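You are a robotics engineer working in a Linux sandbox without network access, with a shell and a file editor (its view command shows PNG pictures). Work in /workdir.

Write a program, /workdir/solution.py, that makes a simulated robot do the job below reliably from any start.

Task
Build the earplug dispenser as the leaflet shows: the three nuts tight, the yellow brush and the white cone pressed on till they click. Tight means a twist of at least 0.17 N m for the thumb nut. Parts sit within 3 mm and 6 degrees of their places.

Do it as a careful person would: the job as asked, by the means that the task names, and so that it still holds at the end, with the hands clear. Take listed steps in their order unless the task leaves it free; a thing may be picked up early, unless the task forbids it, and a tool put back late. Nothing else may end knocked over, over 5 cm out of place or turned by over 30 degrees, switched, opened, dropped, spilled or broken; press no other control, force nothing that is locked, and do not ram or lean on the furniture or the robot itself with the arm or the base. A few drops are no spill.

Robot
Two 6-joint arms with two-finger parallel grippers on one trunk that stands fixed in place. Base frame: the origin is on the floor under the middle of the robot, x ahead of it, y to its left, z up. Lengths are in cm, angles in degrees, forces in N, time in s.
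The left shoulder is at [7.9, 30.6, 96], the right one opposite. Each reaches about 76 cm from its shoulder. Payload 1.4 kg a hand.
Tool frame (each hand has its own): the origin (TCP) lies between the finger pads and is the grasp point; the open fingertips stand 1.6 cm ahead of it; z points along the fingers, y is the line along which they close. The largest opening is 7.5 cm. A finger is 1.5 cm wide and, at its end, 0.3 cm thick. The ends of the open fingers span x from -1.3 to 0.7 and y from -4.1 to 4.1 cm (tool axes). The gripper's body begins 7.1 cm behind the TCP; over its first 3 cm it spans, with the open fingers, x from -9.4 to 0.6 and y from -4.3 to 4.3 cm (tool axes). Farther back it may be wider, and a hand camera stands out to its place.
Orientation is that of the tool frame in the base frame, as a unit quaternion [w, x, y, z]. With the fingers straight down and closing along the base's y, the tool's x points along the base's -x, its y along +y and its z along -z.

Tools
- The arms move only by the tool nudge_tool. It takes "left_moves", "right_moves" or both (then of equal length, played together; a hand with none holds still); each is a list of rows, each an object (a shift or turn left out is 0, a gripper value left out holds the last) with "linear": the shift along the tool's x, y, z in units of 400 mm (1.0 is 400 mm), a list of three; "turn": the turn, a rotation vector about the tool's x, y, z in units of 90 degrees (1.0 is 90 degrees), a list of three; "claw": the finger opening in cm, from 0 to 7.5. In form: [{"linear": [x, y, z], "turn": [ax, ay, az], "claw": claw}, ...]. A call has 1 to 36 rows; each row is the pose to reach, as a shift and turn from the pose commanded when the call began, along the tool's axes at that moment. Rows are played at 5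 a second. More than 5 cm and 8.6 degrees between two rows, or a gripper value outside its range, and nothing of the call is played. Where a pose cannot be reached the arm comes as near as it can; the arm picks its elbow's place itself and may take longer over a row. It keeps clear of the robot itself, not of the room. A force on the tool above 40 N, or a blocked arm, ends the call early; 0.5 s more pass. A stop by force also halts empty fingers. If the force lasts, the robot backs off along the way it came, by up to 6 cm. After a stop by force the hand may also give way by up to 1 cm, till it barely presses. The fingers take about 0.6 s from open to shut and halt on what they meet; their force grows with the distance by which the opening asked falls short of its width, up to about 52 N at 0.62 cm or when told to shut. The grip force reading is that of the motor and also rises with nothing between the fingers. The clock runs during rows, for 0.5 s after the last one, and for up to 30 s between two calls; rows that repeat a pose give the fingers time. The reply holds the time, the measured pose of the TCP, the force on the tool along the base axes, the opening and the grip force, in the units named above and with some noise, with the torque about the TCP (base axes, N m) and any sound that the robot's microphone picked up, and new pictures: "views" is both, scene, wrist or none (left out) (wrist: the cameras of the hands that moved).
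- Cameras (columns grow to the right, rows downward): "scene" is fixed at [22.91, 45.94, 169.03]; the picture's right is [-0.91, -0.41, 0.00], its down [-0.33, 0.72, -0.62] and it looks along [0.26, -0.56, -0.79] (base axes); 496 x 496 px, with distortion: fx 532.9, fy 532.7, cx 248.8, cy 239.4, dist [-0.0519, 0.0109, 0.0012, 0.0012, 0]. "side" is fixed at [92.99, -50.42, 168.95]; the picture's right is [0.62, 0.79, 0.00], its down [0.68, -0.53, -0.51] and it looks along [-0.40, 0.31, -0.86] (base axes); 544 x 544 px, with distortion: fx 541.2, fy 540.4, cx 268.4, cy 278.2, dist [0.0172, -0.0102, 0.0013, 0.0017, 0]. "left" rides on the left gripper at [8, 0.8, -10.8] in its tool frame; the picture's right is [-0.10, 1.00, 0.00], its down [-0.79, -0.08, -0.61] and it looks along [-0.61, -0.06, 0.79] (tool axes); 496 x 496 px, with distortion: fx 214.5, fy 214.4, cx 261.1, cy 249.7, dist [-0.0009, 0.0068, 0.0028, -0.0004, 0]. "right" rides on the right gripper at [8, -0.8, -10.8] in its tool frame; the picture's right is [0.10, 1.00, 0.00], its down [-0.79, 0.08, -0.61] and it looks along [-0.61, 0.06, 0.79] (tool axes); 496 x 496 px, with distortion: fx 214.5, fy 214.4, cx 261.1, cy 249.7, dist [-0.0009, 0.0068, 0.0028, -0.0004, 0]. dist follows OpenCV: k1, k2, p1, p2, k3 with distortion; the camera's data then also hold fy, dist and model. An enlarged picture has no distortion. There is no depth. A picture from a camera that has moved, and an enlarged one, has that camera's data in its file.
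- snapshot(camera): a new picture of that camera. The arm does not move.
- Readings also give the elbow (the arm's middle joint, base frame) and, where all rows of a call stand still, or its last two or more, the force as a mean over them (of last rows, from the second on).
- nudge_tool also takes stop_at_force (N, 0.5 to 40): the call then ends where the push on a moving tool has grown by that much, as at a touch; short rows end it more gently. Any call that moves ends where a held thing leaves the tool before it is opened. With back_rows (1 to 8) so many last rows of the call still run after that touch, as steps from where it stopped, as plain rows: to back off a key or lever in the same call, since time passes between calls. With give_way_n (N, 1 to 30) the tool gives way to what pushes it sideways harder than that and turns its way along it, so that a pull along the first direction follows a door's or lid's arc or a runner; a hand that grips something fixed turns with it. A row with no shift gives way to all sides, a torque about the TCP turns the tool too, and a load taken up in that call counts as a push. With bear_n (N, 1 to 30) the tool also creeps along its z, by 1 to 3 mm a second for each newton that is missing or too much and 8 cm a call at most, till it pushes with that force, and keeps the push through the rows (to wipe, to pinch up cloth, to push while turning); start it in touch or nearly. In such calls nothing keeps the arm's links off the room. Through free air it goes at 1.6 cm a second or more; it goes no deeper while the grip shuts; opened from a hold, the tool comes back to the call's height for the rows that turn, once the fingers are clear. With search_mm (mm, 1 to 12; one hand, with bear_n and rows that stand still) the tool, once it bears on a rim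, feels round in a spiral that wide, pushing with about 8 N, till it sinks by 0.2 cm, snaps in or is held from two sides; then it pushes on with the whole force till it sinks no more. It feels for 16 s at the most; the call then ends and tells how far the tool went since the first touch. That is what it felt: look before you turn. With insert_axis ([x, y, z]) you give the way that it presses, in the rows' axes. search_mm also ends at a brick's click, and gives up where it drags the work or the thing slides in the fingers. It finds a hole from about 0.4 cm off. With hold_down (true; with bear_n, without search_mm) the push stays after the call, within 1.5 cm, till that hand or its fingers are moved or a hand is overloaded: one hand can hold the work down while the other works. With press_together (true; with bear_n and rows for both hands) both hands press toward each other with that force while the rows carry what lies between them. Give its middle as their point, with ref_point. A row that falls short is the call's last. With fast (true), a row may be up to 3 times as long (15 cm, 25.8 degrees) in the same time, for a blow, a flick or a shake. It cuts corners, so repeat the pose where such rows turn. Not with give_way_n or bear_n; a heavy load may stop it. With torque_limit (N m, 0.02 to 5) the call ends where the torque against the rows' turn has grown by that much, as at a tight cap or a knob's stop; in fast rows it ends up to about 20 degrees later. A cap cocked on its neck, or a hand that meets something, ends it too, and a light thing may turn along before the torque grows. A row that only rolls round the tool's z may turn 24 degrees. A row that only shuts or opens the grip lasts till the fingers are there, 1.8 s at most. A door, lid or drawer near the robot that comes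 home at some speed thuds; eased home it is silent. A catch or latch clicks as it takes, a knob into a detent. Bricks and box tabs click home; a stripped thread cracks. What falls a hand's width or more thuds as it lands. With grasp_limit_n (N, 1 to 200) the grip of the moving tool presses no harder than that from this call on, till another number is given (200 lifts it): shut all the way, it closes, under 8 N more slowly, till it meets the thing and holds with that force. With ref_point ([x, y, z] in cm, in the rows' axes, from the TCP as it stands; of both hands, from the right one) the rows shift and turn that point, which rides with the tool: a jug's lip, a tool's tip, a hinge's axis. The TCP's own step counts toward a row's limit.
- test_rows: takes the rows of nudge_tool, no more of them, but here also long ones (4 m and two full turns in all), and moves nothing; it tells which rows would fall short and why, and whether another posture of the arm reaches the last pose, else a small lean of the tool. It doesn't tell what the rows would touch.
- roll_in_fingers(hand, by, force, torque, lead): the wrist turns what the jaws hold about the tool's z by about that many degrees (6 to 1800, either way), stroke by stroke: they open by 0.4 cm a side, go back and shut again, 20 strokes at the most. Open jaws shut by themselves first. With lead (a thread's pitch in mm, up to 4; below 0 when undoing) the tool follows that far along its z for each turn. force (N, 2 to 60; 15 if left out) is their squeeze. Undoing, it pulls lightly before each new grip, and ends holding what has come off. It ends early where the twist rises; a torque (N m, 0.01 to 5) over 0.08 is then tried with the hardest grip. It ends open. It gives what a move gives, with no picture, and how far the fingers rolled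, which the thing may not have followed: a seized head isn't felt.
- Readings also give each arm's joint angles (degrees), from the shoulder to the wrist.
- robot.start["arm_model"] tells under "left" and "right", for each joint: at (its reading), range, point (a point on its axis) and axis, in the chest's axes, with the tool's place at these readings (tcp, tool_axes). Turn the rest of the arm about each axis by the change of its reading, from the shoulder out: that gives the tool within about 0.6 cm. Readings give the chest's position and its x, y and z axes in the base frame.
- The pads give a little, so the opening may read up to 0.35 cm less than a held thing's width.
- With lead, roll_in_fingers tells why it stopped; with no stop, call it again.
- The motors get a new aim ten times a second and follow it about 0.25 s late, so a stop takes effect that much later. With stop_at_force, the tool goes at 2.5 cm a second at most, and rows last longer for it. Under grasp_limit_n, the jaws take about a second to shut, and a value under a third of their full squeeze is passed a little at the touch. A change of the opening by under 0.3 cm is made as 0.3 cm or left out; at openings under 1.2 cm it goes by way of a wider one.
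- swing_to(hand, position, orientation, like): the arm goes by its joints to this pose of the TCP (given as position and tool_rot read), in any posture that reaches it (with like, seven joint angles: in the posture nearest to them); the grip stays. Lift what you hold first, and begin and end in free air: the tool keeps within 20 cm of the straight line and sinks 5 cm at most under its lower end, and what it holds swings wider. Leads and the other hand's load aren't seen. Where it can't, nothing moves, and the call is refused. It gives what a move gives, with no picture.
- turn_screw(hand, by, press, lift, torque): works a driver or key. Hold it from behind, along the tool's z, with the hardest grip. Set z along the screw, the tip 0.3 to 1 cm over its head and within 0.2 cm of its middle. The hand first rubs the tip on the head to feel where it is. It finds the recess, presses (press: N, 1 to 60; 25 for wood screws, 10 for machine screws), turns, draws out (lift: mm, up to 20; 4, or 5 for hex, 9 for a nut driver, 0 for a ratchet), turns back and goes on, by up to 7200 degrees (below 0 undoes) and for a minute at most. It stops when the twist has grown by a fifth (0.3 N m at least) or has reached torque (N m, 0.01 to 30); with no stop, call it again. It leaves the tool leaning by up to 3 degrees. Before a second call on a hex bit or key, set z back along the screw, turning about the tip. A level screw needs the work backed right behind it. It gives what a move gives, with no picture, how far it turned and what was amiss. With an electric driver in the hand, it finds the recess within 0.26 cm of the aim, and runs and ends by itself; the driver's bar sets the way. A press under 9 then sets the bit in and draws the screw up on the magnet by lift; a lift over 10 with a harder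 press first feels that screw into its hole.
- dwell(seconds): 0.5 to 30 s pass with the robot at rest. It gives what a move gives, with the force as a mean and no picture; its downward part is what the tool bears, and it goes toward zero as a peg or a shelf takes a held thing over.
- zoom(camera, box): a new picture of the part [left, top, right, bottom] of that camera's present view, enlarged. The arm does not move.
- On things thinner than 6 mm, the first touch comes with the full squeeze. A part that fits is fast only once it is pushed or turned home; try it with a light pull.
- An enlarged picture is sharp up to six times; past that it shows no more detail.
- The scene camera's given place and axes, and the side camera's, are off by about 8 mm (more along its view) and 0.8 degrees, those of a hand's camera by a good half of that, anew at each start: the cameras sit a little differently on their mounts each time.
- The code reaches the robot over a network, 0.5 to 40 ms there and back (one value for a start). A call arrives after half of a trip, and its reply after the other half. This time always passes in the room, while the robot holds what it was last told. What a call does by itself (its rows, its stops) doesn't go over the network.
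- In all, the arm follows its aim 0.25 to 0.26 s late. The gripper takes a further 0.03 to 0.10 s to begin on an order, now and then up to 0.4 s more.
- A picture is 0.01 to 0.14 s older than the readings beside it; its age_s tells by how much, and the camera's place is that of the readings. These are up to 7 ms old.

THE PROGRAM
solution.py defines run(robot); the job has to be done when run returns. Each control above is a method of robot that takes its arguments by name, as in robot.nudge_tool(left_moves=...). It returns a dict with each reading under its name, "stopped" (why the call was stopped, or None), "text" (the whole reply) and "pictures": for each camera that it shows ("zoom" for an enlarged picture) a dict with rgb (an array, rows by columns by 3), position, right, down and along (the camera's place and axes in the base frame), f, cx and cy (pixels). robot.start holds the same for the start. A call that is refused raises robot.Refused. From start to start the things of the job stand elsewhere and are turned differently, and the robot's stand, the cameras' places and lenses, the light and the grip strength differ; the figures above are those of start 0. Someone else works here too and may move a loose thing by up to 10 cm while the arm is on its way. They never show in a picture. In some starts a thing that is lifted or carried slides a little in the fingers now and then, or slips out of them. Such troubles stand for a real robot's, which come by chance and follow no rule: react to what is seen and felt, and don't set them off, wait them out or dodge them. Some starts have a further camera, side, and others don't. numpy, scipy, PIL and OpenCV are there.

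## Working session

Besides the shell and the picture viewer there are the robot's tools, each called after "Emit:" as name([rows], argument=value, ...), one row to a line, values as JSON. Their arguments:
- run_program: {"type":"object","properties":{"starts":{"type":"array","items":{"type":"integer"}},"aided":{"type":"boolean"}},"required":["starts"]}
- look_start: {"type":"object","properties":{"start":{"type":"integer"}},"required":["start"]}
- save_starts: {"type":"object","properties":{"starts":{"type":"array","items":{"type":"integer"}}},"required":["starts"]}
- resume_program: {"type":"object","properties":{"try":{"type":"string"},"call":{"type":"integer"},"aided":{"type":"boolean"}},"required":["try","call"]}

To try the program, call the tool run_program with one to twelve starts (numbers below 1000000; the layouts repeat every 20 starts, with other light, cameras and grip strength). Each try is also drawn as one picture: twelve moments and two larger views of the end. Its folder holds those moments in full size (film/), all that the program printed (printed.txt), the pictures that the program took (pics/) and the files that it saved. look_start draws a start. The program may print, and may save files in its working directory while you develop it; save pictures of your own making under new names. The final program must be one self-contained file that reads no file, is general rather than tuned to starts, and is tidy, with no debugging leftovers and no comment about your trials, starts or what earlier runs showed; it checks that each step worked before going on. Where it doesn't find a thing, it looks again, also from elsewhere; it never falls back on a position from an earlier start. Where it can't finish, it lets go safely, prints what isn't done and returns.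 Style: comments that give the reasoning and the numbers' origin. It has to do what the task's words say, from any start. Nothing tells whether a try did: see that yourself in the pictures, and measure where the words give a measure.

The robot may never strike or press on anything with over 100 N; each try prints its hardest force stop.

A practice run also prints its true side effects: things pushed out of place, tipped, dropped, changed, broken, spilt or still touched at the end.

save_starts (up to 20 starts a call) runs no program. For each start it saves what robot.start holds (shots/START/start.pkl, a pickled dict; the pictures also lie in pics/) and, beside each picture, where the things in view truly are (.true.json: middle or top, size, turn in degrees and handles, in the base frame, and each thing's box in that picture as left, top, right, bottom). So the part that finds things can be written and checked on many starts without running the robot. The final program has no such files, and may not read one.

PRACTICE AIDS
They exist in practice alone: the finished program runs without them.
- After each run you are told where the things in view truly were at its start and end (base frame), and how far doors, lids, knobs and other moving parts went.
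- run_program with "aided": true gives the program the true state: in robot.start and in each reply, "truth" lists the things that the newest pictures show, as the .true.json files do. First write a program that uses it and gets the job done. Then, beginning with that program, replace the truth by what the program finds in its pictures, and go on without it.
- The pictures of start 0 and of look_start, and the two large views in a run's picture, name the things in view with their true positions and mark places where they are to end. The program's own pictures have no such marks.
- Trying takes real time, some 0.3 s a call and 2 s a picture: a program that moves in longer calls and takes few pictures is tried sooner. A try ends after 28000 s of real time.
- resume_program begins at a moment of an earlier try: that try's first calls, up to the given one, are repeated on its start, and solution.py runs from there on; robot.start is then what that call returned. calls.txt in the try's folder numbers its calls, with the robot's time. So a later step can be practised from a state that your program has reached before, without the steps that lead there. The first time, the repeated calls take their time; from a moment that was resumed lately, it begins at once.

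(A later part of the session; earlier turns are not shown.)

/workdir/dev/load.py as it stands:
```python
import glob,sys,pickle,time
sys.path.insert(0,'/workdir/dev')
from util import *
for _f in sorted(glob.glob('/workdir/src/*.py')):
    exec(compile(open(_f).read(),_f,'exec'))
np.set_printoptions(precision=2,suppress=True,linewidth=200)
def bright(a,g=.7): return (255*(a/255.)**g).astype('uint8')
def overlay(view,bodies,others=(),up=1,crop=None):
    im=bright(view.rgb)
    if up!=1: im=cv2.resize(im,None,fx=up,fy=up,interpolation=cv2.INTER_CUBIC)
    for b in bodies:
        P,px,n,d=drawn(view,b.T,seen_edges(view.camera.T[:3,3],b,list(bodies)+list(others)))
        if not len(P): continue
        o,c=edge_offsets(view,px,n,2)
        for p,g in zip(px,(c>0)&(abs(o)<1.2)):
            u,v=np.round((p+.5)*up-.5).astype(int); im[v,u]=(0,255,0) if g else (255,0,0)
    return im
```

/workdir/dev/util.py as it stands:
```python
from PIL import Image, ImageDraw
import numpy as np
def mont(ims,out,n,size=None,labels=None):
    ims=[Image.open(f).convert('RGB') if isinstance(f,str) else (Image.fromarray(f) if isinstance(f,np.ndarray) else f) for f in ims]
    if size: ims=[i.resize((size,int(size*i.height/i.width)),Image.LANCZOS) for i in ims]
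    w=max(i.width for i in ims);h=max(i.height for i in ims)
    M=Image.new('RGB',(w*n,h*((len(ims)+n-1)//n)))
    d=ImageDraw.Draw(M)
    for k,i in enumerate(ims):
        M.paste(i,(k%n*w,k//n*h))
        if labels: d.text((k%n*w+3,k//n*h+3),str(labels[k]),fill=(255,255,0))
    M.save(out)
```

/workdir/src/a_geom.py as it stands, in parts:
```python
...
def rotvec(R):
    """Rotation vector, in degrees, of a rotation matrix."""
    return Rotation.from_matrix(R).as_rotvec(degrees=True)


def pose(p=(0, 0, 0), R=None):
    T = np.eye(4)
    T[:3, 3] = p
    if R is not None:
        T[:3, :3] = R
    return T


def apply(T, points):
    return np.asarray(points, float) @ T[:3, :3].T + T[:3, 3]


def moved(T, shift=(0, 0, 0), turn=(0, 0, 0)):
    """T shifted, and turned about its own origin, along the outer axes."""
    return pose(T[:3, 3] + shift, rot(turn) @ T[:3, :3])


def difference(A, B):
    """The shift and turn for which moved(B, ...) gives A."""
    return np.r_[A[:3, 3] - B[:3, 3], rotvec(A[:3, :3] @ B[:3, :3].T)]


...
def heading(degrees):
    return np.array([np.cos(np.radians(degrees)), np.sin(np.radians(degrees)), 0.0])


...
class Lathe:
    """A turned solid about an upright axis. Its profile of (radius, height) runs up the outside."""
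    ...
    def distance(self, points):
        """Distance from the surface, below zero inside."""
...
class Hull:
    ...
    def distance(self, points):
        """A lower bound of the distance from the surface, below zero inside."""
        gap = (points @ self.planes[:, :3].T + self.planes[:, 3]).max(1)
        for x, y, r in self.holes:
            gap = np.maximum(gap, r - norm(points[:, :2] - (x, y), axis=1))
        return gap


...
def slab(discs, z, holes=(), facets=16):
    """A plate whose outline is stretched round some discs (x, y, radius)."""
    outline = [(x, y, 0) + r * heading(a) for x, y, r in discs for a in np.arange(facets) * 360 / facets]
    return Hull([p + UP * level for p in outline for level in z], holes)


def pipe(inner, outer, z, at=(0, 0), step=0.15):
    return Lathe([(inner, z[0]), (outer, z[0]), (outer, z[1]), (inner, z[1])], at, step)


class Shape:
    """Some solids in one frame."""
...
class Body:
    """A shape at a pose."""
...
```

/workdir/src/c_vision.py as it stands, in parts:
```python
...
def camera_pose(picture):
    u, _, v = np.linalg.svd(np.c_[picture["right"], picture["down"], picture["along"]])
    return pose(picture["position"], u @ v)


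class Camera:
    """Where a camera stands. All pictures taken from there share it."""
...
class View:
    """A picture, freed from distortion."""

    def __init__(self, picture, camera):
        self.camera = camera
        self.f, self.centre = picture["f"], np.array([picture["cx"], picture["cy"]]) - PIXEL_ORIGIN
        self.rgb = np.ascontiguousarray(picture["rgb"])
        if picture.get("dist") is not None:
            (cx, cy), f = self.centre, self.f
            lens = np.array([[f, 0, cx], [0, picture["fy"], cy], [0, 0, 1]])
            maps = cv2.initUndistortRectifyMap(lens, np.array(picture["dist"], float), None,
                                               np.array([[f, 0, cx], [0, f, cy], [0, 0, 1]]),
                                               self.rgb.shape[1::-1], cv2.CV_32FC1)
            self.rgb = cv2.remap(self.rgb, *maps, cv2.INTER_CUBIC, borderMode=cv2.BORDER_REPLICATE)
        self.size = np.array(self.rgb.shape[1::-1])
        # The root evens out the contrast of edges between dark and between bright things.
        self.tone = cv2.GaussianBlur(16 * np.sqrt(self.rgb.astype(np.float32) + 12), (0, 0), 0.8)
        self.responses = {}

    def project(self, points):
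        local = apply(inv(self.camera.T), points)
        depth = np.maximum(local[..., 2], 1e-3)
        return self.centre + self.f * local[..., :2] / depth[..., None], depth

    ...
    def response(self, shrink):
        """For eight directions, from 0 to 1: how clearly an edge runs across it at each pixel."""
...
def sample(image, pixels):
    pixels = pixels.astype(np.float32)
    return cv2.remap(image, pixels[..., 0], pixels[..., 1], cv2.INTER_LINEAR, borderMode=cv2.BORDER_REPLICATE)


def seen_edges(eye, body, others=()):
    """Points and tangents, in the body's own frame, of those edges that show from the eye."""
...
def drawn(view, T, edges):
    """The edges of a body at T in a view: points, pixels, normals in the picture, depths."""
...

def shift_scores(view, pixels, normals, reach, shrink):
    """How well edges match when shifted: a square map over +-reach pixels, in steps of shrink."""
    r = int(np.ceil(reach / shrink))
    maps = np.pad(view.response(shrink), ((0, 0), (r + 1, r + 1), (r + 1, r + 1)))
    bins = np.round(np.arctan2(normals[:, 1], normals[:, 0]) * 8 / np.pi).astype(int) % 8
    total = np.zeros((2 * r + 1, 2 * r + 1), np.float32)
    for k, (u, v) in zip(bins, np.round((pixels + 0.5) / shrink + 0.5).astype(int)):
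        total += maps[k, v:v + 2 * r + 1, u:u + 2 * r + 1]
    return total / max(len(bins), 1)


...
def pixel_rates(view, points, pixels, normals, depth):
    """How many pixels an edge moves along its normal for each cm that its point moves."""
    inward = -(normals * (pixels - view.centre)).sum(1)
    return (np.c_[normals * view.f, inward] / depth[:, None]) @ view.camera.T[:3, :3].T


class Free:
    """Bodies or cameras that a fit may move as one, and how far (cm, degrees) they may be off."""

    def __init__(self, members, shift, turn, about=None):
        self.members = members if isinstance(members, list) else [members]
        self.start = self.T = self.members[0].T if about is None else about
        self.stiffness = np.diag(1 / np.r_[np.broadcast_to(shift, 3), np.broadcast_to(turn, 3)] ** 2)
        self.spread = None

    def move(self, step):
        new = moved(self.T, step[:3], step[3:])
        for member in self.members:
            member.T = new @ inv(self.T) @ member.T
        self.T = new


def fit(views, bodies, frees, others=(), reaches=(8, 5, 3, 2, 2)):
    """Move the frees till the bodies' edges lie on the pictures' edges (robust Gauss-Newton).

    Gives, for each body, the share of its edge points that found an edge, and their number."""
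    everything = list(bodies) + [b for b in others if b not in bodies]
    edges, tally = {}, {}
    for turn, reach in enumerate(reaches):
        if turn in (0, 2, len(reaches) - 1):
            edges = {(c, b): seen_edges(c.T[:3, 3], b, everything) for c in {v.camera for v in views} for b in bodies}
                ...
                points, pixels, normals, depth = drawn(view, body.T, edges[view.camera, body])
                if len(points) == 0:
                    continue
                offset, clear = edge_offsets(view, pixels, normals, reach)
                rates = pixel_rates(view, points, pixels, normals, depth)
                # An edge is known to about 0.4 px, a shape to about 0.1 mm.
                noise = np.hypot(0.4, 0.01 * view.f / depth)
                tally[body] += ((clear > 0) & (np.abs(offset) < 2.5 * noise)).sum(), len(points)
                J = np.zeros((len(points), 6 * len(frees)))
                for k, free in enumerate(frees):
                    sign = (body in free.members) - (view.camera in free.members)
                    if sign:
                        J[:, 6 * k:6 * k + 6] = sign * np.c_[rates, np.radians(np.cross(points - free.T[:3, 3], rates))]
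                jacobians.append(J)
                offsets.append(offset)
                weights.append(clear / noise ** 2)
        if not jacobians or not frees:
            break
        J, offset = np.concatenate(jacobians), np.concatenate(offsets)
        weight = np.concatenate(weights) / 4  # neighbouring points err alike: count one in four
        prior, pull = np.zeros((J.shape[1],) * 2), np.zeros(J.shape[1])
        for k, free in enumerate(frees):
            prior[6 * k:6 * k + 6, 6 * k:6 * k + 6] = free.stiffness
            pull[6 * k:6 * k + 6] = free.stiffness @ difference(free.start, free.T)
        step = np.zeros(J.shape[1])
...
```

View /tmp/a.png

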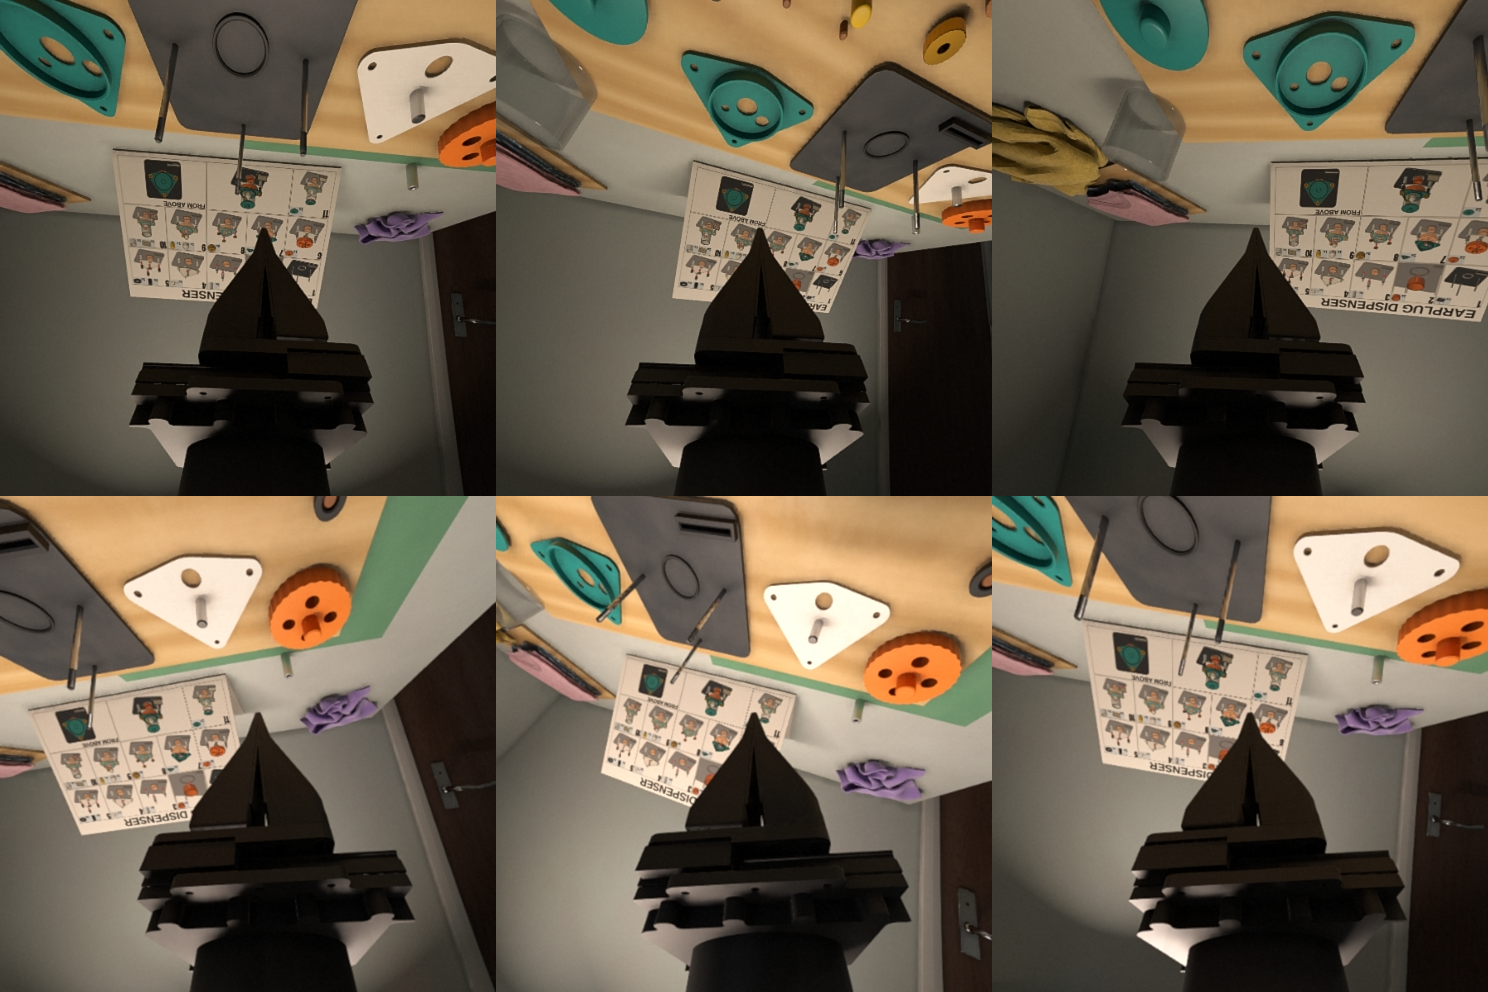

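```bash
cd /workdir; cat dev/cal1.py dev/fing1.py; sed -n 80,130p solution.py; head -c 2500 runs/008_start20/log.txt
```

```text
from fit1 import build
from dims import *
import exp
from scipy.optimize import least_squares
P,C=pickle.load(open('/workdir/dev/fit1.pkl','rb')); P.update(sw=.65,siw=.25,sh=1.8,sil=2.9,ci=2.15,co=2.4,ch=1.1,ahh=3.9,ac=.13); B=build(P)
hand=Shape(box((-9,1),(-4.5,4.5),(-20,-6)),Hull([(x,y,-6) for x in(-7,1) for y in(-3,3)]+[(0.5,y,1.8) for y in(-.4,.4)]))
def chain(q,side):
    q=np.radians(q); p=np.array([6,exp.YS[side],96.]); R=exp.rz(q[0]); Pp=[p];A=[R[:,2]]
    for off,r,ax,a in zip([(2,0,0),(0,0,26.4),(24.5,0,6),(7.4,0,0),(0,0,0)],[exp.ry]*3+[exp.rz,exp.rx],[1,1,1,2,0],q[1:]):
        p=p+R@off; R=R@r(a); Pp.append(p);A.append(R[:,ax])
    return np.array(Pp),np.array(A)
def grav(q,side):
    Pp,A=chain(q,side); ms=[(1,1.5,(Pp[1]+Pp[2])/2),(2,1.0,(Pp[2]+Pp[3])/2),(3,.85,Pp[4]),(5,.7,Pp[4]+8*A[5])]
    return np.array([sum(m*np.cross(c-Pp[j],-UP)@A[j]*.0981 for k,m,c in ms if k>=j) for j in range(6)])
def pred(th,d):
    q=d['q']+th[:6]+th[12:18]*d['g']+th[18:24]*d['s']
    T=pose(*exp.fk(q,d['side'])); S=pose((6,exp.YS[d['side']],92))
    return moved(S,th[24:27],th[27:30])@inv(S)@T@moved(d['M'],th[6:9],th[9:12])
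def solve(data,sig):
    f=lambda x:np.r_[np.concatenate([d['L']@difference(d['T'],pred(x*sig,d)) for d in data]),x]
    s=least_squares(f,np.zeros(30),loss='soft_l1',f_scale=2,max_nfev=8); return s.x*sig
def sigs(flex,lash,base): return np.r_[[2]*6,[.4]*3,[.5]*3,[flex]*6,[lash]*6,[base]*6]+1e-9
if __name__=='__main__':
  for s in sys.argv[1:]:
    D,Z=pickle.load(open(f'/workdir/runs/007_start{s}/cal.pkl','rb')); out={}
    for side in('right','left'):
        data=[];th=np.zeros(30)
        for d in D:
            if d['side']!=side or d['kind']=='hand': continue
            r=d['r'];p=r['pictures'][side]; q=exp.joints(r,side); T=pose(*exp.fk(q,side))
            e=dict(side=side,q=q,g=grav(q,side),s=np.clip((d['cmd']-q)/[.55,1.8,1.3,1.5,.85,.8],-1,1),M=inv(T)@camera_pose(p),kind=d['kind'])
            cam=Camera('w',pred(th,e)); v=View(p,cam); H=[Body('h',hand,cam.T@inv(e['M']))]
            F=Free(cam,1,4); 
            if len(data)<6: coarse(v,B,30,2,range(-6,7,2),H)
            H[0].T=cam.T@inv(e['M']); F.members.append(H[0])
            fit([v],B,[F],H,reaches=(10,8,6,4,3,2)); t=fit([View(z,cam) for z in d['z']],B,[F],H,reaches=(4,3,2,2))
            n=sum(x[1] for x in t.values()); ok=sum(x[0]*x[1] for x in t.values())/max(n,1)
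            if ok>.65 and n>300:
                e['T']=cam.T; e['L']=np.linalg.cholesky(np.linalg.inv(4*F.spread+np.diag([.02]*3+[.05]*3)**2)).T; data.append(e)
                if len(data) in(1,2,4,6,10): th=solve(data,sigs(.05,0,0))
        out[side]=data
        for cfg in[(0,0,0),(.3,0,0),(.3,.3,0),(.3,.3,.5)]:
            th=solve(data,sigs(*cfg)); res=np.array([difference(d['T'],pred(th,d)) for d in data])
            print(s,side,len(data),cfg,'rms',np.sqrt(np.median(res**2,0))*1.48)
            if cfg[1]: print('   ',*th.reshape(5,6)[:4+(cfg[2]>0)])
    pickle.dump(out,open(f'/workdir/dev/cal_{s}.pkl','wb'))
from cal1 import *
def extcal(Z,c):
    cam=Camera(c,camera_pose(Z[c,'full'])); full=View(Z[c,'full'],cam)
    coarse(full,B,24,1,(-1,0,1)); F=Free(cam,1,1); fit([full],B,[F],reaches=(4,3,2,2))
    fit([View(Z[c,n],cam) for n in('base','l','r')],B,[F],reaches=(6,4,3,2,2)); return cam
def rect(v,T,axes,off,rng,n=500,g=1):
    (a0,a1),(b0,b1)=rng; A,Bb=np.meshgrid(np.linspace(a0,a1,n),np.linspace(b0,b1,n)); X=np.zeros((n,n,3))+off; X[...,axes[0]]=A;X[...,axes[1]]=Bb
    im=bright(sample(v.rgb,v.project(apply(T,X))[0]),.45);o=im.copy()
    for k in range(int(np.ceil(a0)),int(a1)+1,g):
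        u=int((k-a0)/(a1-a0)*(n-1)); cv2.line(o,(u,0),(u,n),(0,0,255)); cv2.putText(im,str(k),(u,10),0,.35,(255,255,0))
    for k in range(int(np.ceil(b0)),int(b1)+1,g):
        u=int((k-b0)/(b1-b0)*(n-1)); cv2.line(o,(0,u),(n,u),(0,0,255)); cv2.putText(im,str(k),(0,u),0,.35,(255,255,0))
    return cv2.addWeighted(im,.8,o,.2,0)
if __name__=='__main__':
    D,Z=pickle.load(open('/workdir/runs/007_start20/cal.pkl','rb')); cams={c:extcal(Z,c) for c in('scene','side')}
    H=[d for d in D if d['kind']=='hand']; data=pickle.load(open('cal_20.pkl','rb'))['right']; th=solve(data,sigs(.3,.3,.5)); th[6:12]=0; ims=[]
    for i,c,k,sg,ax in[(2,'scene',0,1,0),(3,'scene',0,1,0),(2,'side',0,1,0),(3,'scene',1,0,0),(2,'side',1,0,0),(4,'scene',1,0,1)]:
        d=H[i];q=exp.joints(d['r'],'right'); T=pred(th,dict(side='right',q=q,g=grav(q,'right'),s=np.clip((d['cmd']-q)/[.55,1.8,1.3,1.5,.85,.8],-1,1),M=np.eye(4)))
        e=apply(inv(T),cams[c].T[:3,3]); w=d['r']['right_gripper_width']; print(unit(e),w)
        ims.append(rect(View(d[c][k],cams[c]),T,(ax,2),(-8.5*ax,np.sign(e[1])*w/2*sg,0),[((-7,3),(-7.5,2.5)),((-15,11),(-23,3)),((-9,9),(-14,4))][k+ax],g=1+k-ax))
    mont(ims,'/tmp/a.png',3)
        D.append(dict(kind=kind,side=side,r=r,cmd=ik(A.cp,A.cR,side),z=[robot.zoom(camera=side,box=[110,10,400,300])['pictures']['zoom']]))
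    rec('first',A.go((56,-12,92),tool(20,30),hold=3,claw=0,views='wrist'))
    for mask in([1,0,0,0,0,0],[0,0,0,0,1,1],[0,1,1,1,0,0]):
        for a in(3,.7,0,-.7,0,.7,-1.3,-1.3,-1.3,-1.3,-3,-.7,0,.7,0):
            q=joints(A.r,side)+a*db*mask; c=ik(A.cp,A.cR,side)
            rec('%s %.1f'%(mask,a),goq(A,[c+(q-c)/3,c+(q-c)*2/3,q,q,q]))
    A.go((49.5,-12.5,79),tool(22,30),hold=3)
    for z in(78,77,76.5,76,75.5,75): rec('down',A.go((49.5,-12.5,z),hold=3))
    q=joints(A.r,side); J=fk(q,side,True); kp=np.array([80,80,80,10,10,10.])
    for F in(2,4,8,12,16,20,24,16,8,4,0):
        c=ik(A.cp,A.cR,side); n=q+np.degrees(J[:3].T@(0,0,-F/100)/kp)
        rec('F%d'%F,goq(A,[c+(n-c)*k/4 for k in(1,2,3,4,4,4,4,4)]))
    A.go((49.5,-12.5,82),tool(22,30),hold=3)
    r=A.go((49.5,-12.5,72),step=.5,stop_at_force=4); print(r['text'])
    for i in range(2):
        r=robot.nudge_tool(right_moves=[{}]*4); print(r['right_position'],r['right_mean force'])
    r=robot.nudge_tool(right_moves=[{}]*15,bear_n=15,insert_axis=list(A.R.T@(0,0,-1))); print(r['text'])
    r=robot.nudge_tool(right_moves=[dict(linear=[0,0,-.05]),dict(linear=[0,0,-.1]),dict(linear=[0,0,-.2])])
    x,y,z,w=Ro.from_matrix(tool(22,30)).as_quat()
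    r=robot.swing_to(hand='right',position=[50,-12,88],orientation=[w,x,y,z]); print(r['text'])
    A.cp,A.cR=np.array([50,-12,88.]),tool(22,30); q=ik(A.cp,A.cR,side); print(q-joints(r,side))
    for s in(1,-1,1,-1):
        r=goq(A,[q+s*.5,q+s*1.5,q+s*2.5,q+s*2.5,q+s*2.5],fast=True);print(q+s*2.5-joints(r,side))
    pickle.dump(D,open('cal.pkl','wb'))
    sys.stdout=sys.__stdout__
    print('real',time.time()-t)
 t3.2 cmd [ 56. -12.  92.] err [-0.91 -0.42  0.29] [ 0.6  1.6 -0.7] F [-5.3, -1.3, -0.2] w 0.0 
 t76.2 cmd [ 49.5 -12.5  79. ] err [ 0.04 -0.5  -0.26] [-1.1  0.9 -0. ] F [1.7, 1.0, -0.3] w 0.0 
 t77.5 cmd [ 49.5 -12.5  78. ] err [ 0.39 -0.36  0.67] [-0.5 -0.3  0. ] F [1.9, 0.5, 0.3] w 0.0 
 t78.9 cmd [ 49.5 -12.5  77. ] err [ 0.75 -0.19  1.47] [-0.2 -1.1  0.1] F [1.1, 0.4, 2.9] w 0.0 
 t80.3 cmd [ 49.5 -12.5  76.5] err [ 0.72 -0.2   1.32] [-0.2 -1.1  0.1] F [0.0, 0.1, 2.2] w 0.0 
 t81.6 cmd [ 49.5 -12.5  76. ] err [ 0.75 -0.17  1.59] [-0.2 -1.1  0.1] F [-1.1, 0.1, 4.6] w 0.0 
 t83.0 cmd [ 49.5 -12.5  75.5] err [ 0.75 -0.16  2.04] [-0.2 -1.1  0.1] F [-2.7, -1.6, 7.6] w 0.0 
 t84.4 cmd [ 49.5 -12.5  75. ] err [ 0.74 -0.17  2.5 ] [-0.2 -1.1  0.1] F [-3.4, -2.5, 10.1] w 0.0 
 t109.7 cmd [ 49.5 -12.5  82. ] err [-0.35 -0.63 -1.55] [-1.1  0.9  0.1] F [-1.0, -0.5, -2.5] w 0.0 
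 t113.1 cmd [ 49.5 -12.5  72. ] err [ 0.62 -0.25  5.6 ] [-0.3 -1.1 -0.1] F [-1.5, 0.1, 3.5] w 0.0 stopped in row 14 (right hand): the force on the tool changed by as much as was asked; the commanded pose now lies on the row's line, as far along as the tool got
clock: 113.1
left_position: [30.13, 38.76, 96.59]
left_tool_rot: [-0.017, -0.007, 1.0, 0.005]
left_ft_force: [-0.2, 0.5, -0.8]
left_wrist_torque: [0.01, -0.02, -0.01]
left_gripper_width: 7.5
left_grip_force: 0.0
left_joint angles: [-16.6, 7.4, 0.0, 100.3, 74.0, 91.1, -15.8]
left_elbow: [11.22, 31.49, 122.2]
right_position: [50.12, -12.75, 77.6]
right_tool_rot: [0.263, -0.185, 0.946, 0.045]
right_ft_force: [-1.5, 0.1, 3.5]
right_wrist_torque: [0.01, -0.06, 0.0]
right_gripper_width: 0.0
right_grip_force: 37.7
right_joint angles: [21.5, 40.3, 0.0, 101.9, 6.9, 90.4, -0.8]
right_elbow: [23.71, -23.0, 116.1]
right joints allow a turn about the tool's z of: [120.0, -120.0]
chest position: [-0.02, 0.02, 96.02]
chest axes: [[1.0, 0.0, 0.0001], [0.0, 1.0, 0.0], [-0.0001, 0.0, 1.0]]
stopped in row 14 (right hand): the force on the tool changed by as much as was asked; the commanded pose now lies on the row's line, as far along as the tool got
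[50.12, -12.75, 77.6] [-1.48, -0.84, 2.42]
[50.12, -12.75, 77.61] [-1.15, -0.56, 1.84]
clock: 119.3
left_position: [30.13, 38.76, 96.59]
left_tool_rot: [-0.017, -0.007, 1.0, 0.005]
left_ft_force: [-0.4, -0.2, 0.2]
left_mean force: [0.12, 0.02, -0.05]
left_wrist_torque: [0.0, 0.05, 0.02]
left_gripper_width: 7.5
left_grip_force: 0.0
left_joint angles: [-16.6, 7.4, 0.0, 100.3, 74.0, 91.1, -15.8]
left_elbow: [1
```

```bash
cd /workdir; cp -r src dev/src_old1; cat > src/b_parts.py <<'E'


# ---------------------------------------------------------------- the kit
# Sizes (cm) were fitted to enlarged pictures. The world frame has its origin on the board's
# top, under the axle of the finished dispenser; x points to the leaflet and z up.

TABLE = -1.1
BOARD_X, BOARD_Y = (-19.5, 10.5), (-38.0, 38.0)
RODS = [(6.6, 0.0), (-2.2, 6.2), (-2.2, -6.2)]
BASE_TOP, ROD_TOP = 0.8, 11.07
OUTLET, SLOT, BRUSH_HOLE = (-2.7, 0.0), (-8.1, 5.5), (1.29, -2.37)
PLATE = [(x, y, 1.3) for x, y in RODS] + [(-2.6, 0, 2.16)]
ROD_HOLES = [(x, y, 0.357) for x, y in RODS]

BOARD = Shape(box(BOARD_X, BOARD_Y, (-0.84, 0), 0.8))
BASE = Shape(slab([(x, y, 1.55) for x in (-8.35, 6.95) for y in (-7.42, 7.42)], (0.2, BASE_TOP)),
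             *[Lathe([(0, BASE_TOP), (0.28, BASE_TOP), (0.28, ROD_TOP - 0.1), (0.18, ROD_TOP), (0, ROD_TOP)], at)
               for at in RODS],
             pipe(2.15, 2.4, (BASE_TOP, 1.1), OUTLET),
             box((-8.75, -7.45), (2.2, 8.8), (BASE_TOP, 1.8)))
HOLDERS = Shape(box((-16.69, -15.31), (2.2, 8.8), (0, 0.93)), pipe(0.5, 1.09, (0, 0.8), (-16, -5)))

SHAPES = {
    "axle plate": Shape(slab(PLATE, (0, 0.5), ROD_HOLES + [(*OUTLET, 1.0)], 24),
                        Lathe([(0, 0.5), (0.59, 0.5), (0.59, 3.77), (0.46, 3.9), (0, 3.9)])),
    "collar plate": Shape(slab(PLATE, (0, 0.5), ROD_HOLES + [(0, 0, 1.21), (1.29, 2.37, 0.84), (*BRUSH_HOLE, 0.45)], 24),
                          Lathe([(4.08, 0.5), (4.39, 0.5), (4.39, 1.7), (4.2, 1.7), (4.08, 1.58)], step=0.3)),
    "wheel": Shape(slab([(0, 0, 5.15)], (0, 2.2), [(*2.7 * heading(a)[:2], 0.845) for a in (0, 90, 180, 270)], 40),
                   Lathe([(0, 2.2), (1.095, 2.2), (1.095, 4.68), (0.945, 4.83), (0, 4.83)])),
    "cup": Shape(Lathe([(0, 0), (2.04, 0), (2.4, 2.6), (2.22, 2.6), (1.86, 0.2), (0, 0.2)], step=0.25)),
    "card": Shape(box((-0.15, 0.15), (-2.8, 2.8), (0, 4.2))),
}
LAID = {"axle plate": (0, 19), "collar plate": (0, -18.5), "wheel": (4, 32), "cup": (-14.5, 15), "card": (-16, 5.5)}
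COLOURS = {"board": (215, 165, 100), "base": (95, 85, 85), "axle plate": (250, 235, 215), "wheel": (215, 100, 25),
           "collar plate": (35, 130, 120), "cup": (200, 100, 35)}
E
python - <<'E'
import re
s=open('/workdir/src/c_vision.py').read()
a=s.index('        if picture.get("dist")'); b=s.index('        self.size =')
s=s[:a]+s[b:]
s=s.replace('"""A picture, freed from distortion."""','"""An enlarged picture, which has no distortion."""')
s=s.replace('''    def __init__(self, members, shift, turn, about=None):
        self.members = members if isinstance(members, list) else [members]
        self.start = self.T = self.members[0].T if about is None else about
        self.stiffness = np.diag(1 / np.r_[np.broadcast_to(shift, 3), np.broadcast_to(turn, 3)] ** 2)
        self.spread = None
''','''    def __init__(self, members, spread, about=None):
        self.members = members
        self.start = self.T = members[0].T if about is None else about
        self.spread, self.stiffness = spread, inv(spread)
''').replace('''class Free:
    """Bodies or cameras that a fit may move as one, and how far (cm, degrees) they may be off."""
''','''def doubt(shift, turn):
    """The covariance of a pose that may be off by so many cm and degrees."""
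    return np.diag(np.r_[np.broadcast_to(shift, 3), np.broadcast_to(turn, 3)] ** 2.0)


class Free:
    """Bodies or cameras that a fit may move as one, with the covariance of their pose."""
''').replace('''def fit(views''','''def search(views, bodies, free, others=(), shrinks=(4, 4, 2, 2), count=1200):
    """Move the free to the best of many poses drawn from its covariance, ever closer round the good ones."""
    rng, tracks = np.random.default_rng(0), []
    for view in views:
        for body in bodies:
            edges = seen_edges(view.camera.T[:3, 3], body, list(bodies) + list(others))
            points, pixels, normals, depth = drawn(view, body.T, edges[::len(edges) // 150 + 1])
            flow = [free.rates(view, body, points, pixel_rates(view, points, pixels, 0 * pixels + way, depth))
                    for way in np.eye(2)]
            tracks.append((view, pixels, np.stack(flow, 1), direction_bins(normals)))
    best, scale = np.zeros((1, 6)), 1.2
    for shrink in shrinks:
        steps = best[np.arange(count) % len(best)]
        steps[len(best):] += scale * rng.normal(size=(count - len(best), 6)) @ np.linalg.cholesky(free.spread).T
        scores = np.zeros(count)
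        for view, pixels, flow, bins in tracks:
            maps = np.pad(view.response(shrink), ((0, 0), (1, 1), (1, 1)))
            u, v = ((pixels[..., None] + flow @ steps.T + 0.5) / shrink + 1).astype(int).transpose(1, 0, 2)
            scores += maps[bins[:, None], v.clip(0, maps.shape[1] - 1), u.clip(0, maps.shape[2] - 1)].sum(0)
        best, scale = steps[np.argsort(-scores)[:15]], scale * 0.45
    free.move(best[0])


def fit(views''').replace('''        self.T = new
''','''        self.T = new

    def rates(self, view, body, points, pixels_per_cm):
        """How far edges of a body move in a view for each cm and degree that this free moves."""
        sign = (body in self.members) - (view.camera in self.members)
        return sign * np.c_[pixels_per_cm, np.radians(np.cross(points - self.T[:3, 3], pixels_per_cm))]
''').replace('''                J = np.zeros((len(points), 6 * len(frees)))
                for k, free in enumerate(frees):
                    sign = (body in free.members) - (view.camera in free.members)
                    if sign:
                        J[:, 6 * k:6 * k + 6] = sign * np.c_[rates, np.radians(np.cross(points - free.T[:3, 3], rates))]
                jacobians.append(J)
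''','''                jacobians.append(np.hstack([free.rates(view, body, points, rates) for free in frees]))
''').replace('''    bins = np.round(np.arctan2(normals[:, 1], normals[:, 0]) * 8 / np.pi).astype(int) % 8
''','''    bins = direction_bins(normals)
''').replace('''def shift_scores''','''def direction_bins(normals):
    return np.round(np.arctan2(normals[:, 1], normals[:, 0]) * 8 / np.pi).astype(int) % 8


def shift_scores''').replace('if not jacobians or not frees','if not jacobians')
open('/workdir/src/c_vision.py','w').write(s)
E
cat > src/d_arm.py <<'E'


# ---------------------------------------------------------------- the arms
# Lengths are those of robot.start["arm_model"]. Poses are reckoned from the shoulder: the
# first joint's axis at the height of the second.

SHOULDERS = {"left": np.array([6.0, 30.0, 96.0]), "right": np.array([6.0, -30.0, 96.0])}
LINKS = [((0, 0, 0), 2), ((2, 0, 0), 1), ((0, 0, 26.4), 1), ((24.5, 0, 6), 1), ((7.4, 0, 0), 2), ((0, 0, 0), 0)]
FLANGE = pose((16.63, 0, -4.4), [[0, 0, 1], [0, 1, 0], [-1, 0, 0]])
UPPER_ARM, FOREARM = 26.4, np.hypot(24.5, 6)
STRETCH = 51.0  # shoulder to wrist with the elbow still bent by 18 degrees
LOW, HIGH = np.array([-140, -80, -70, -84, -85, -115]), np.array([140, 110, 80, 84, 85, 115])
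STIFFNESS = np.radians([80, 80, 80, 10, 10, 10])  # N m for each degree that a joint trails its aim
FRICTION = np.array([0.55, 1.7, 1.2, 1.5, 0.85, 0.8])  # degrees by which a sliding joint trails its aim


def chain(q):
    """The tool's pose, and a point on each joint's axis and that axis."""
    T, points, axes = np.eye(4), [], []
    for (offset, axis), a in zip(LINKS, q):
        T = T @ pose(offset, rot(np.eye(3)[axis] * a))
        points.append(T[:3, 3])
        axes.append(T[:3, axis])
    return T @ FLANGE, np.array(points), np.array(axes)


def forward(q):
    return chain(q)[0]


def inverse(T):
    """Joint angles for one tool pose or many, and by how many cm each lies out of reach."""
    R = T[..., :3, :3]
    x, y, z = np.moveaxis(T[..., :3, 3] - 16.63 * R[..., 2] - 4.4 * R[..., 0], -1, 0)
    q1 = np.arctan2(y, x)
    c, s = np.cos(q1)[..., None], np.sin(q1)[..., None]
    ahead, across = c * R[..., 0, :] + s * R[..., 1, :], c * R[..., 1, :] - s * R[..., 0, :]
    pitch = np.arctan2(-R[..., 2, 2], ahead[..., 2])
    q5, q6 = np.arcsin(across[..., 2].clip(-1, 1)), np.arctan2(across[..., 0], across[..., 1])
    u, v = np.hypot(x, y) - 2 - 7.4 * np.cos(pitch), z + 7.4 * np.sin(pitch)
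    span = np.hypot(u, v).clip(5, STRETCH)
    upper = np.arctan2(v, u) + np.arccos((UPPER_ARM ** 2 + span ** 2 - FOREARM ** 2) / (2 * UPPER_ARM * span))
    fore = np.arctan2(v, u) - np.arccos((FOREARM ** 2 + span ** 2 - UPPER_ARM ** 2) / (2 * FOREARM * span))
    q2 = np.pi / 2 - upper
    q3 = np.arctan2(6, 24.5) - fore - q2
    return np.degrees(np.stack([q1, q2, q3, pitch - q2 - q3, q5, q6], -1)), np.hypot(u, v) - STRETCH


def weight_torques(q):
    """N m at each joint from the arm's own weight, with rough masses (kg) for its links."""
    _, p, axes = chain(q)
    masses = [(1, 1.5, (p[1] + p[2]) / 2), (2, 1.0, (p[2] + p[3]) / 2), (3, 0.85, p[4]), (5, 0.7, p[4] + 8 * axes[5])]
    return sum((np.arange(6) <= link) * (np.cross(at - p, -0.0981 * mass * UP) * axes).sum(1)
               for link, mass, at in masses)


def attitude(azimuth, tilt, roll=0.0):
    """The tool's axes with the fingers tilted from straight down toward an azimuth."""
    return rot(UP * azimuth) @ rot((0, 180 - tilt, 0)) @ rot(UP * roll)


# What the readings don't tell about an arm, learnt from its camera by a Kalman filter: the
# shoulder's pose, each joint's zero, the camera's seat, each joint's sag for a N m, half its
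# play, and a remainder that only holds near the present posture.
STAND, ZERO, SEAT, SAG, PLAY, LOCAL = [slice(k, k + 6) for k in range(0, 36, 6)]
LOCAL_SPREAD = np.array([0.08, 0.06, 0.08, 0.12, 0.12, 0.12])
FIRST_GUESS = np.r_[np.zeros(18), 0, 0.07, 0.07, 0, 0, 0, 0.25, 0, 0, 0, 0.1, 0.1, np.zeros(6)]
FIRST_SPREAD = np.r_[2.5, 2.5, 1, 0.5, 0.5, 2, 1, 1, 1, 2.5, 2.5, 2.5, [0.5] * 3, [0.6] * 3,
                     0, 0.05, 0.05, 0.3, 0.3, 0, 0.12, 0, 0, 0.05, 0.1, 0.1, LOCAL_SPREAD]


class Arm:
    """One arm. Its motors are at q, by the readings; its links are at self.angles."""

    def __init__(self, robot, side, floor):
        self.robot, self.side = robot, side
        self.guess = floor @ pose(SHOULDERS[side])
        self.state, self.spread = FIRST_GUESS.copy(), np.diag(FIRST_SPREAD ** 2)
        self.q = self.aim = self.motor_angles(robot.start)
        self.flank = np.zeros(6)  # -1 to 1: on which side of its play each joint lies
        self.camera_seat = inv(pose(SHOULDERS[side]) @ forward(self.q)) @ camera_pose(robot.start["pictures"][side])
        self.lens = robot.start["pictures"][side]
        self.load = 0.0
        self.read(robot.start)
        self.synchronise()

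    def motor_angles(self, reply):
        """The joint readings are rounded to 0.1 degree; the tool's and the elbow's places refine them."""
        q = np.array(reply[self.side + "_joint angles"])[[0, 1, 3, 4, 5, 6]] - (0, 0, 90, 0, 90, 0)
        q *= (1, 1, 1, 1, -1, 1) if self.side == "right" else (-1, 1, 1, 1, 1, -1)
        T, points, axes = chain(q)
        rows, misses = [np.eye(6) / 0.035], [np.zeros(6)]
        for name, point, joints, noise in (("_position", T[:3, 3], 6, 0.012), ("_elbow", points[2], 2, 0.02)):
            rows.append(np.radians(np.cross(axes, point - points)).T * (np.arange(6) < joints) / noise)
            misses.append((reply[self.side + name] - SHOULDERS[self.side] - point) / noise)
        return q + np.linalg.lstsq(np.vstack(rows), np.concatenate(misses), rcond=None)[0]

    def read(self, reply, way=()):
        q = self.motor_angles(reply)
        for step in np.diff([self.q, *way, q], axis=0):
            self.flank = np.clip(self.flank + step / np.maximum(self.state[PLAY], 0.08), -1, 1)
        keep = np.ones(36)
        keep[LOCAL] = np.exp(-norm(q - self.q) / 40 - 0.15 * np.minimum(np.abs(q - self.q), 1))
        self.state, self.spread = self.state * keep, self.spread * np.outer(keep, keep)
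        self.spread[LOCAL, LOCAL] += np.diag(LOCAL_SPREAD ** 2 * (1 - keep[LOCAL] ** 2))
        self.q, self.reply, self.opening = q, reply, reply[self.side + "_gripper_width"]

    def synchronise(self):
        """Make the commanded pose a known one again: swing_to sets it exactly."""
        T = forward(self.q)
        x, y, z, w = Rotation.from_matrix(T[:3, :3]).as_quat()
        self.aim = self.q
        self.read(self.robot.swing_to(hand=self.side, position=(T[:3, 3] + SHOULDERS[self.side]).tolist(),
                                      orientation=[w, x, y, z], like=self.reply[self.side + "_joint angles"]))

    def error(self, q):
        """Link angles less motor angles, in the middle of the play."""
        return self.state[ZERO] + self.state[LOCAL] + self.state[SAG] * weight_torques(q)

    @property
    def shoulder(self):
        return moved(self.guess, *self.state[STAND].reshape(2, 3))

    @property
    def seat(self):
        return moved(self.camera_seat, *self.state[SEAT].reshape(2, 3))

    @property
    def angles(self):
        return self.q + self.error(self.q) - self.state[PLAY] * self.flank

    @property
    def hand(self):
        return self.shoulder @ forward(self.angles)

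    def solve(self, hand):
        return inverse(inv(self.shoulder) @ hand)

    def rates(self, angles, point=None):
        """The hand's shift (at a point; the TCP if none) and turn for a degree of each joint."""
        T, points, axes = chain(angles)
        shoulder = self.shoulder
        point = apply(shoulder, T[:3, 3]) if point is None else point
        axes = axes @ shoulder[:3, :3].T
        return np.r_[np.radians(np.cross(axes, point - apply(shoulder, points))).T, axes.T]

    def camera_rates(self):
        """How the camera's pose depends on the filter's state."""
        hand = self.hand
        eye = apply(hand, self.seat[:3, 3])
        joints, stand = self.rates(self.angles, eye), np.eye(6)
        stand[:3, 3:] = np.radians(np.cross(np.eye(3), eye - self.shoulder[:3, 3])).T
        return np.hstack([stand, joints, np.kron(np.eye(2), hand[:3, :3]), joints * weight_torques(self.q),
                          -joints * self.flank, joints])

    def learn(self, rates, free):
        """Take over what a fit found about a pose whose prior came from this filter."""
        gain = self.spread @ rates.T @ free.stiffness
        self.state = self.state + gain @ difference(free.T, free.start)
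        self.spread = self.spread - gain @ (inv(free.stiffness) - free.spread) @ gain.T

    def send(self, aims, claws, way=()):
        """Play joint aims as rows, one each, with more between them where a row would be too long."""
        rows, last = [], self.aim
        for aim, claw in zip(aims, claws):
            step = difference(forward(aim), forward(last))
            count = int(max(norm(step[:3]) / 4.8, norm(step[3:]) / 8.3)) + 1
            rows += [(last + (aim - last) * (k + 1) / count, claw) for k in range(count)]
            last = aim
        for first in range(0, len(rows), 36):
            back, moves = inv(forward(self.aim)), []
            for self.aim, claw in rows[first:first + 36]:
                T = back @ forward(self.aim)
                moves.append({"linear": (T[:3, 3] / 40).tolist(), "turn": (rotvec(T[:3, :3]) / 90).tolist()})
                if claw is not None:
                    moves[-1]["claw"] = float(claw)
            reply = self.robot.nudge_tool(**{self.side + "_moves": moves})
            if reply["stopped"] or "out of reach" in reply["text"]:
                self.read(reply)
                self.synchronise()
                return reply
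        self.read(reply, way)
        return reply

    def follow(self, path, claw=None):
        """Take the links through these angles, one set a row, leading each joint by its friction."""
        aims, way, last, flank = [], [], self.angles, self.flank
        for angles in path:
            sense = np.sign(angles - last) * (np.abs(angles - last) > 0.01)
            flank = np.where(sense, sense, flank)
            q = angles - self.error(angles - self.state[ZERO]) + self.state[PLAY] * flank
            aims.append(q + FRICTION * sense)
            way.append(q)
            last = angles
        aims += [aims[-1]] * 2 + [way[-1]]
        return self.send(aims, [claw] * len(aims), way[:-4])


def paced(path, speed=3.5, gentle=0.3):
    """Sets of joint angles along a path, a row apart: up to speed cm a row, gently at both ends."""
    path = np.array(path)
    steps = [difference(forward(b), forward(a)) for a, b in zip(path, path[1:])]
    marks = np.cumsum([0] + [max(norm(s[:3]), norm(s[3:]) / 2, 1e-6) for s in steps])
    half, step = [0.0], gentle
    while half[-1] < marks[-1] / 2:
        half.append(half[-1] + step)
        step = min(step * 1.8, speed)
    half = np.array(half) * marks[-1] / 2 / half[-1]
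    stops = np.r_[half[1:], marks[-1] - half[-2::-1]]
    return np.stack([np.interp(stops, marks, column) for column in path.T], 1)
E
cat > src/e_find.py <<'E'


# ---------------------------------------------------------------- finding the board

def find_board(views, bodies, height):
    """The world frame, as the robot's base frame has it, from the colours of the board and its big parts."""
    xs, ys = np.arange(*BOARD_X, 0.5) + 0.25, np.arange(*BOARD_Y, 0.5) + 0.25
    cells = np.stack(np.meshgrid(xs, ys, 0.3), -1)[:, :, 0]
    plan = np.zeros(cells.shape, np.float32) + COLOURS["board"]
    for body in bodies:
        if body.name in COLOURS:
            plan[body.distance(cells.reshape(-1, 3)).reshape(cells.shape[:2]) < 0.15] = COLOURS[body.name]

    def features(rgb):
        r, g, b = np.log(cv2.GaussianBlur(rgb.astype(np.float32), (0, 0), 2) + 10).transpose(2, 0, 1)
        return np.dstack([g / 2, r - g, g - b])

    ground = np.stack(np.meshgrid(np.arange(5, 100, 0.5), np.arange(-85, 85, 0.5), height), -1)[:, :, 0]
    found = []
    for yaw in range(-15, 16, 3):
        turned = pose(R=rot(UP * yaw))
        scores = sum(maximum_filter(cv2.matchTemplate(features(sample(v.rgb, v.project(apply(turned, ground))[0])),
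                                                      features(plan), cv2.TM_CCOEFF_NORMED), 3).clip(0) ** 2 for v in views)
        row, column = np.unravel_index(scores.argmax(), scores.shape)
        found.append((scores.max(), turned @ pose(ground[row, column] - (xs[0], ys[0], 0))))
    return max(found, key=lambda pair: pair[0])
E
cat > dev/t_board.py <<'E'
from load import *
B=[Body('board',BOARD,np.eye(4)),Body('base',BASE,np.eye(4))]+[Body(n,SHAPES[n],pose((*p,0))) for n,p in LAID.items()]
for s in range(0,40):
    st=pickle.load(open(f'/workdir/shots/{s}/start.pkl','rb')); o=[]
    for cs in(('scene',),('scene','left','right'),('left','right')):
        V=[View(st['pictures'][c],Camera(c,camera_pose(st['pictures'][c]))) for c in cs]
        sc,T=find_board(V,B,75.1); o.append('%.2f %s %.0f'%(sc,T[:2,3],rotvec(T[:3,:3])[2]))
    print(s,*o,sep=' | ')
E
cd dev; time python t_board.py
```

```text
0 | 0.63 [ 61.25 -14.25] 0 | 0.87 [ 62.25 -12.75] 0 | 0.31 [ 63.25 -11.25] 0
1 | 0.65 [ 58.75 -14.75] 0 | 0.74 [ 59.75 -13.75] 0 | 0.21 [64.25 -9.75] 0
2 | 0.86 [ 61.25 -14.75] 0 | 1.37 [ 61.25 -13.25] 0 | 0.56 [ 60.75 -12.25] 0
3 | 0.83 [ 60.75 -17.25] 0 | 1.09 [ 60.75 -16.25] 0 | 0.32 [ 59.03 -15.36] -3
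4 | 0.58 [ 61.25 -12.25] 0 | 0.93 [ 60.94 -11.58] 3 | 0.38 [ 59.94 -11.63] 3
5 | 0.83 [ 59.25 -13.75] 0 | 1.02 [ 58.75 -12.25] 0 | 0.43 [57.09 -9.84] 6
6 | 0.71 [ 47.75 -27.25] 0 | 1.23 [ 47.75 -27.75] 0 | 0.53 [ 47.75 -27.75] 0
7 | 0.69 [ 60.75 -12.75] 0 | 0.97 [ 60.75 -12.25] 0 | 0.30 [ 59.68 -12.39] -3
8 | 0.60 [ 60.75 -16.25] 0 | 0.91 [ 61.25 -14.75] 0 | 0.33 [ 61.6  -13.99] -3
9 | 0.16 [ 46.25 -28.25] 0 | 0.54 [ 45.94 -26.19] -3 | 0.43 [ 46.31 -25.73] -6
10 | 0.68 [ 62.75 -12.25] 0 | 1.03 [ 62.75 -12.25] 0 | 0.36 [ 62.25 -12.75] 0
11 | 0.80 [ 59.75 -12.25] 0 | 0.92 [ 60.75 -11.75] 0 | 0.12 [ 60.75 -11.75] 0
12 | 0.79 [ 60.25 -13.25] 0 | 1.02 [ 61.25 -12.25] 0 | 0.25 [ 60.75 -10.25] 0
13 | 0.65 [ 61.75 -12.75] 0 | 1.13 [ 62.75 -11.25] 0 | 0.56 [62.31 -9.  ] 3
14 | 0.80 [ 62.25 -14.75] 0 | 1.03 [ 62.25 -13.75] 0 | 0.24 [ 61.75 -13.75] 0
15 | 0.72 [ 60.75 -17.25] 0 | 1.03 [ 60.25 -17.25] 0 | 0.38 [ 58.25 -17.25] 0
16 | 0.71 [ 61.25 -16.25] 0 | 0.91 [ 62.25 -16.25] 0 | 0.33 [ 60.31 -18.04] 9
17 | 0.79 [ 60.75 -10.75] 0 | 0.99 [ 60.75 -11.25] 0 | 0.30 [ 60.39 -12.51] 6
18 | 0.28 [ 46.25 -28.75] 0 | 0.70 [ 46.75 -29.25] 0 | 0.42 [ 46.75 -29.25] 0
19 | 0.66 [ 60.25 -15.25] 0 | 0.70 [ 60.25 -15.25] 0 | 0.11 [ 57.74 -39.83] -3
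20 | 0.70 [ 60.75 -13.25] 0 | 0.95 [ 61.75 -11.75] 0 | 0.33 [63.75 -9.25] 0
21 | 0.74 [ 59.75 -11.25] 0 | 0.99 [ 60.75 -11.75] 0 | 0.33 [ 62.12 -15.02] 3
22 | 0.73 [ 60.25 -11.75] 0 | 1.21 [ 61.25 -11.75] 0 | 0.50 [ 62.25 -12.25] 0
23 | 0.82 [ 61.25 -19.75] 0 | 1.01 [ 61.25 -18.25] 0 | 0.40 [ 60.03 -15.41] -3
24 | 0.72 [ 61.25 -12.25] 0 | 0.89 [ 61.25 -12.75] 0 | 0.20 [ 59.07 -14.18] 3
25 | 0.77 [ 60.75 -11.75] 0 | 1.11 [ 59.89 -10.63] 3 | 0.52 [59.08 -9.63] 6
26 | 0.67 [ 45.25 -30.25] 0 | 1.37 [ 46.75 -29.25] 0 | 0.73 [ 46.75 -28.75] 0
27 | 0.72 [ 59.25 -11.75] 0 | 0.80 [ 60.25 -11.75] 0 | 0.16 [63.91 -8.11] -3
28 | 0.57 [ 62.25 -14.75] 0 | 0.77 [ 62.25 -13.75] 0 | 0.23 [ 61.13 -13.47] -3
29 | 0.17 [ 46.75 -28.75] 0 | 0.56 [ 46.89 -27.24] -3 | 0.44 [ 46.76 -26.28] -6
30 | 0.71 [61.75 -9.75] 0 | 1.00 [ 62.25 -10.25] 0 | 0.38 [ 62.04 -13.52] 3
31 | 0.64 [ 58.75 -10.75] 0 | 0.77 [ 59.75 -10.75] 0 | 0.21 [ 62.75 -11.75] 0
32 | 0.80 [ 59.75 -12.25] 0 | 1.03 [ 60.25 -11.25] 0 | 0.25 [61.31 -9.97] -3
33 | 0.70 [ 62.25 -10.25] 0 | 0.94 [ 61.75 -10.25] 0 | 0.29 [ 59.42 -11.16] 3
34 | 0.79 [ 60.25 -13.25] 0 | 1.04 [ 61.75 -13.25] 0 | 0.28 [ 62.63 -13.55] -3
35 | 0.74 [ 62.75 -17.25] 0 | 0.90 [ 62.75 -17.25] 0 | 0.27 [ 57.87 -18.3 ] -3
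36 | 0.47 [ 59.75 -16.75] 0 | 0.83 [ 61.67 -16.04] 3 | 0.45 [ 63.17 -15.97] 3
37 | 0.78 [ 61.25 -13.75] 0 | 1.00 [ 61.25 -12.75] 0 | 0.39 [60.83 -9.58] 3
38 | 0.62 [ 45.75 -27.25] 0 | 1.24 [ 46.75 -27.75] 0 | 0.65 [ 47.34 -28.27] -3
39 | 0.60 [ 60.25 -10.75] 0 | 0.61 [ 60.25 -11.25] 0 | 0.12 [ 55.25 -14.25] 0
real	0m30.570s
user	0m30.222s
sys	0m0.220s
```

```bash
cd /workdir; ls runs/008_start20/pics | head -12; ls runs/008_start20/pics | wc -l; head -8 runs/008_start20/calls.txt | cut -c1-200; wc -l runs/008_start20/calls.txt; ls runs/007_start20/pics | wc -l; du -sh runs/007_start20/pics; grep -c zoom runs/007_start20/calls.txt;  ls runs/007_start20/pics | tail -3; python - <<'E'
import pickle,numpy as np
from PIL import Image
D=pickle.load(open('/workdir/runs/008_start20/cal.pkl','rb'))
z=D[0]['z'][0]; print({k:v for k,v in z.items() if k!='rgb'})
import glob
for f in sorted(glob.glob('/workdir/runs/008_start20/pics/*zoom*.png'))[:2]+sorted(glob.glob('/workdir/runs/008_start20/pics/*zoom*.jpg'))[:2]:
    a=np.array(Image.open(f)); print(f,a.shape,abs(a.astype(int)-z['rgb']).mean())
E
```

```text
000_left.json
000_left.png
000_right.json
000_right.png
000_scene.json
000_scene.png
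000_side.json
000_side.png
001_right.json
001_right.png
002_zoom.json
002_zoom.png
136
1 3.2 s nudge_tool
2 3.2 s zoom
3 4.8 s nudge_tool
4 4.8 s zoom
5 6.4 s nudge_tool
6 6.4 s zoom
7 7.9 s nudge_tool
8 8.0 s zoom
138 runs/008_start20/calls.txt
432
66M	runs/007_start20/pics
154
236_zoom.png
237_zoom.json
237_zoom.png
{'position': array([ 43.96, -17.22,  98.02]), 'right': array([-0.411 ,  0.9112, -0.0264]), 'down': array([0.3544, 0.1865, 0.9163]), 'along': array([ 0.8399,  0.3672, -0.3996]), 'f': 366.8, 'cx': 258.0, 'cy': 410.0, 'age_s': 0.135}
/workdir/runs/008_start20/pics/002_zoom.png (496, 496, 3) 0.0
/workdir/runs/008_start20/pics/004_zoom.png (496, 496, 3) 13.426957325268818
```

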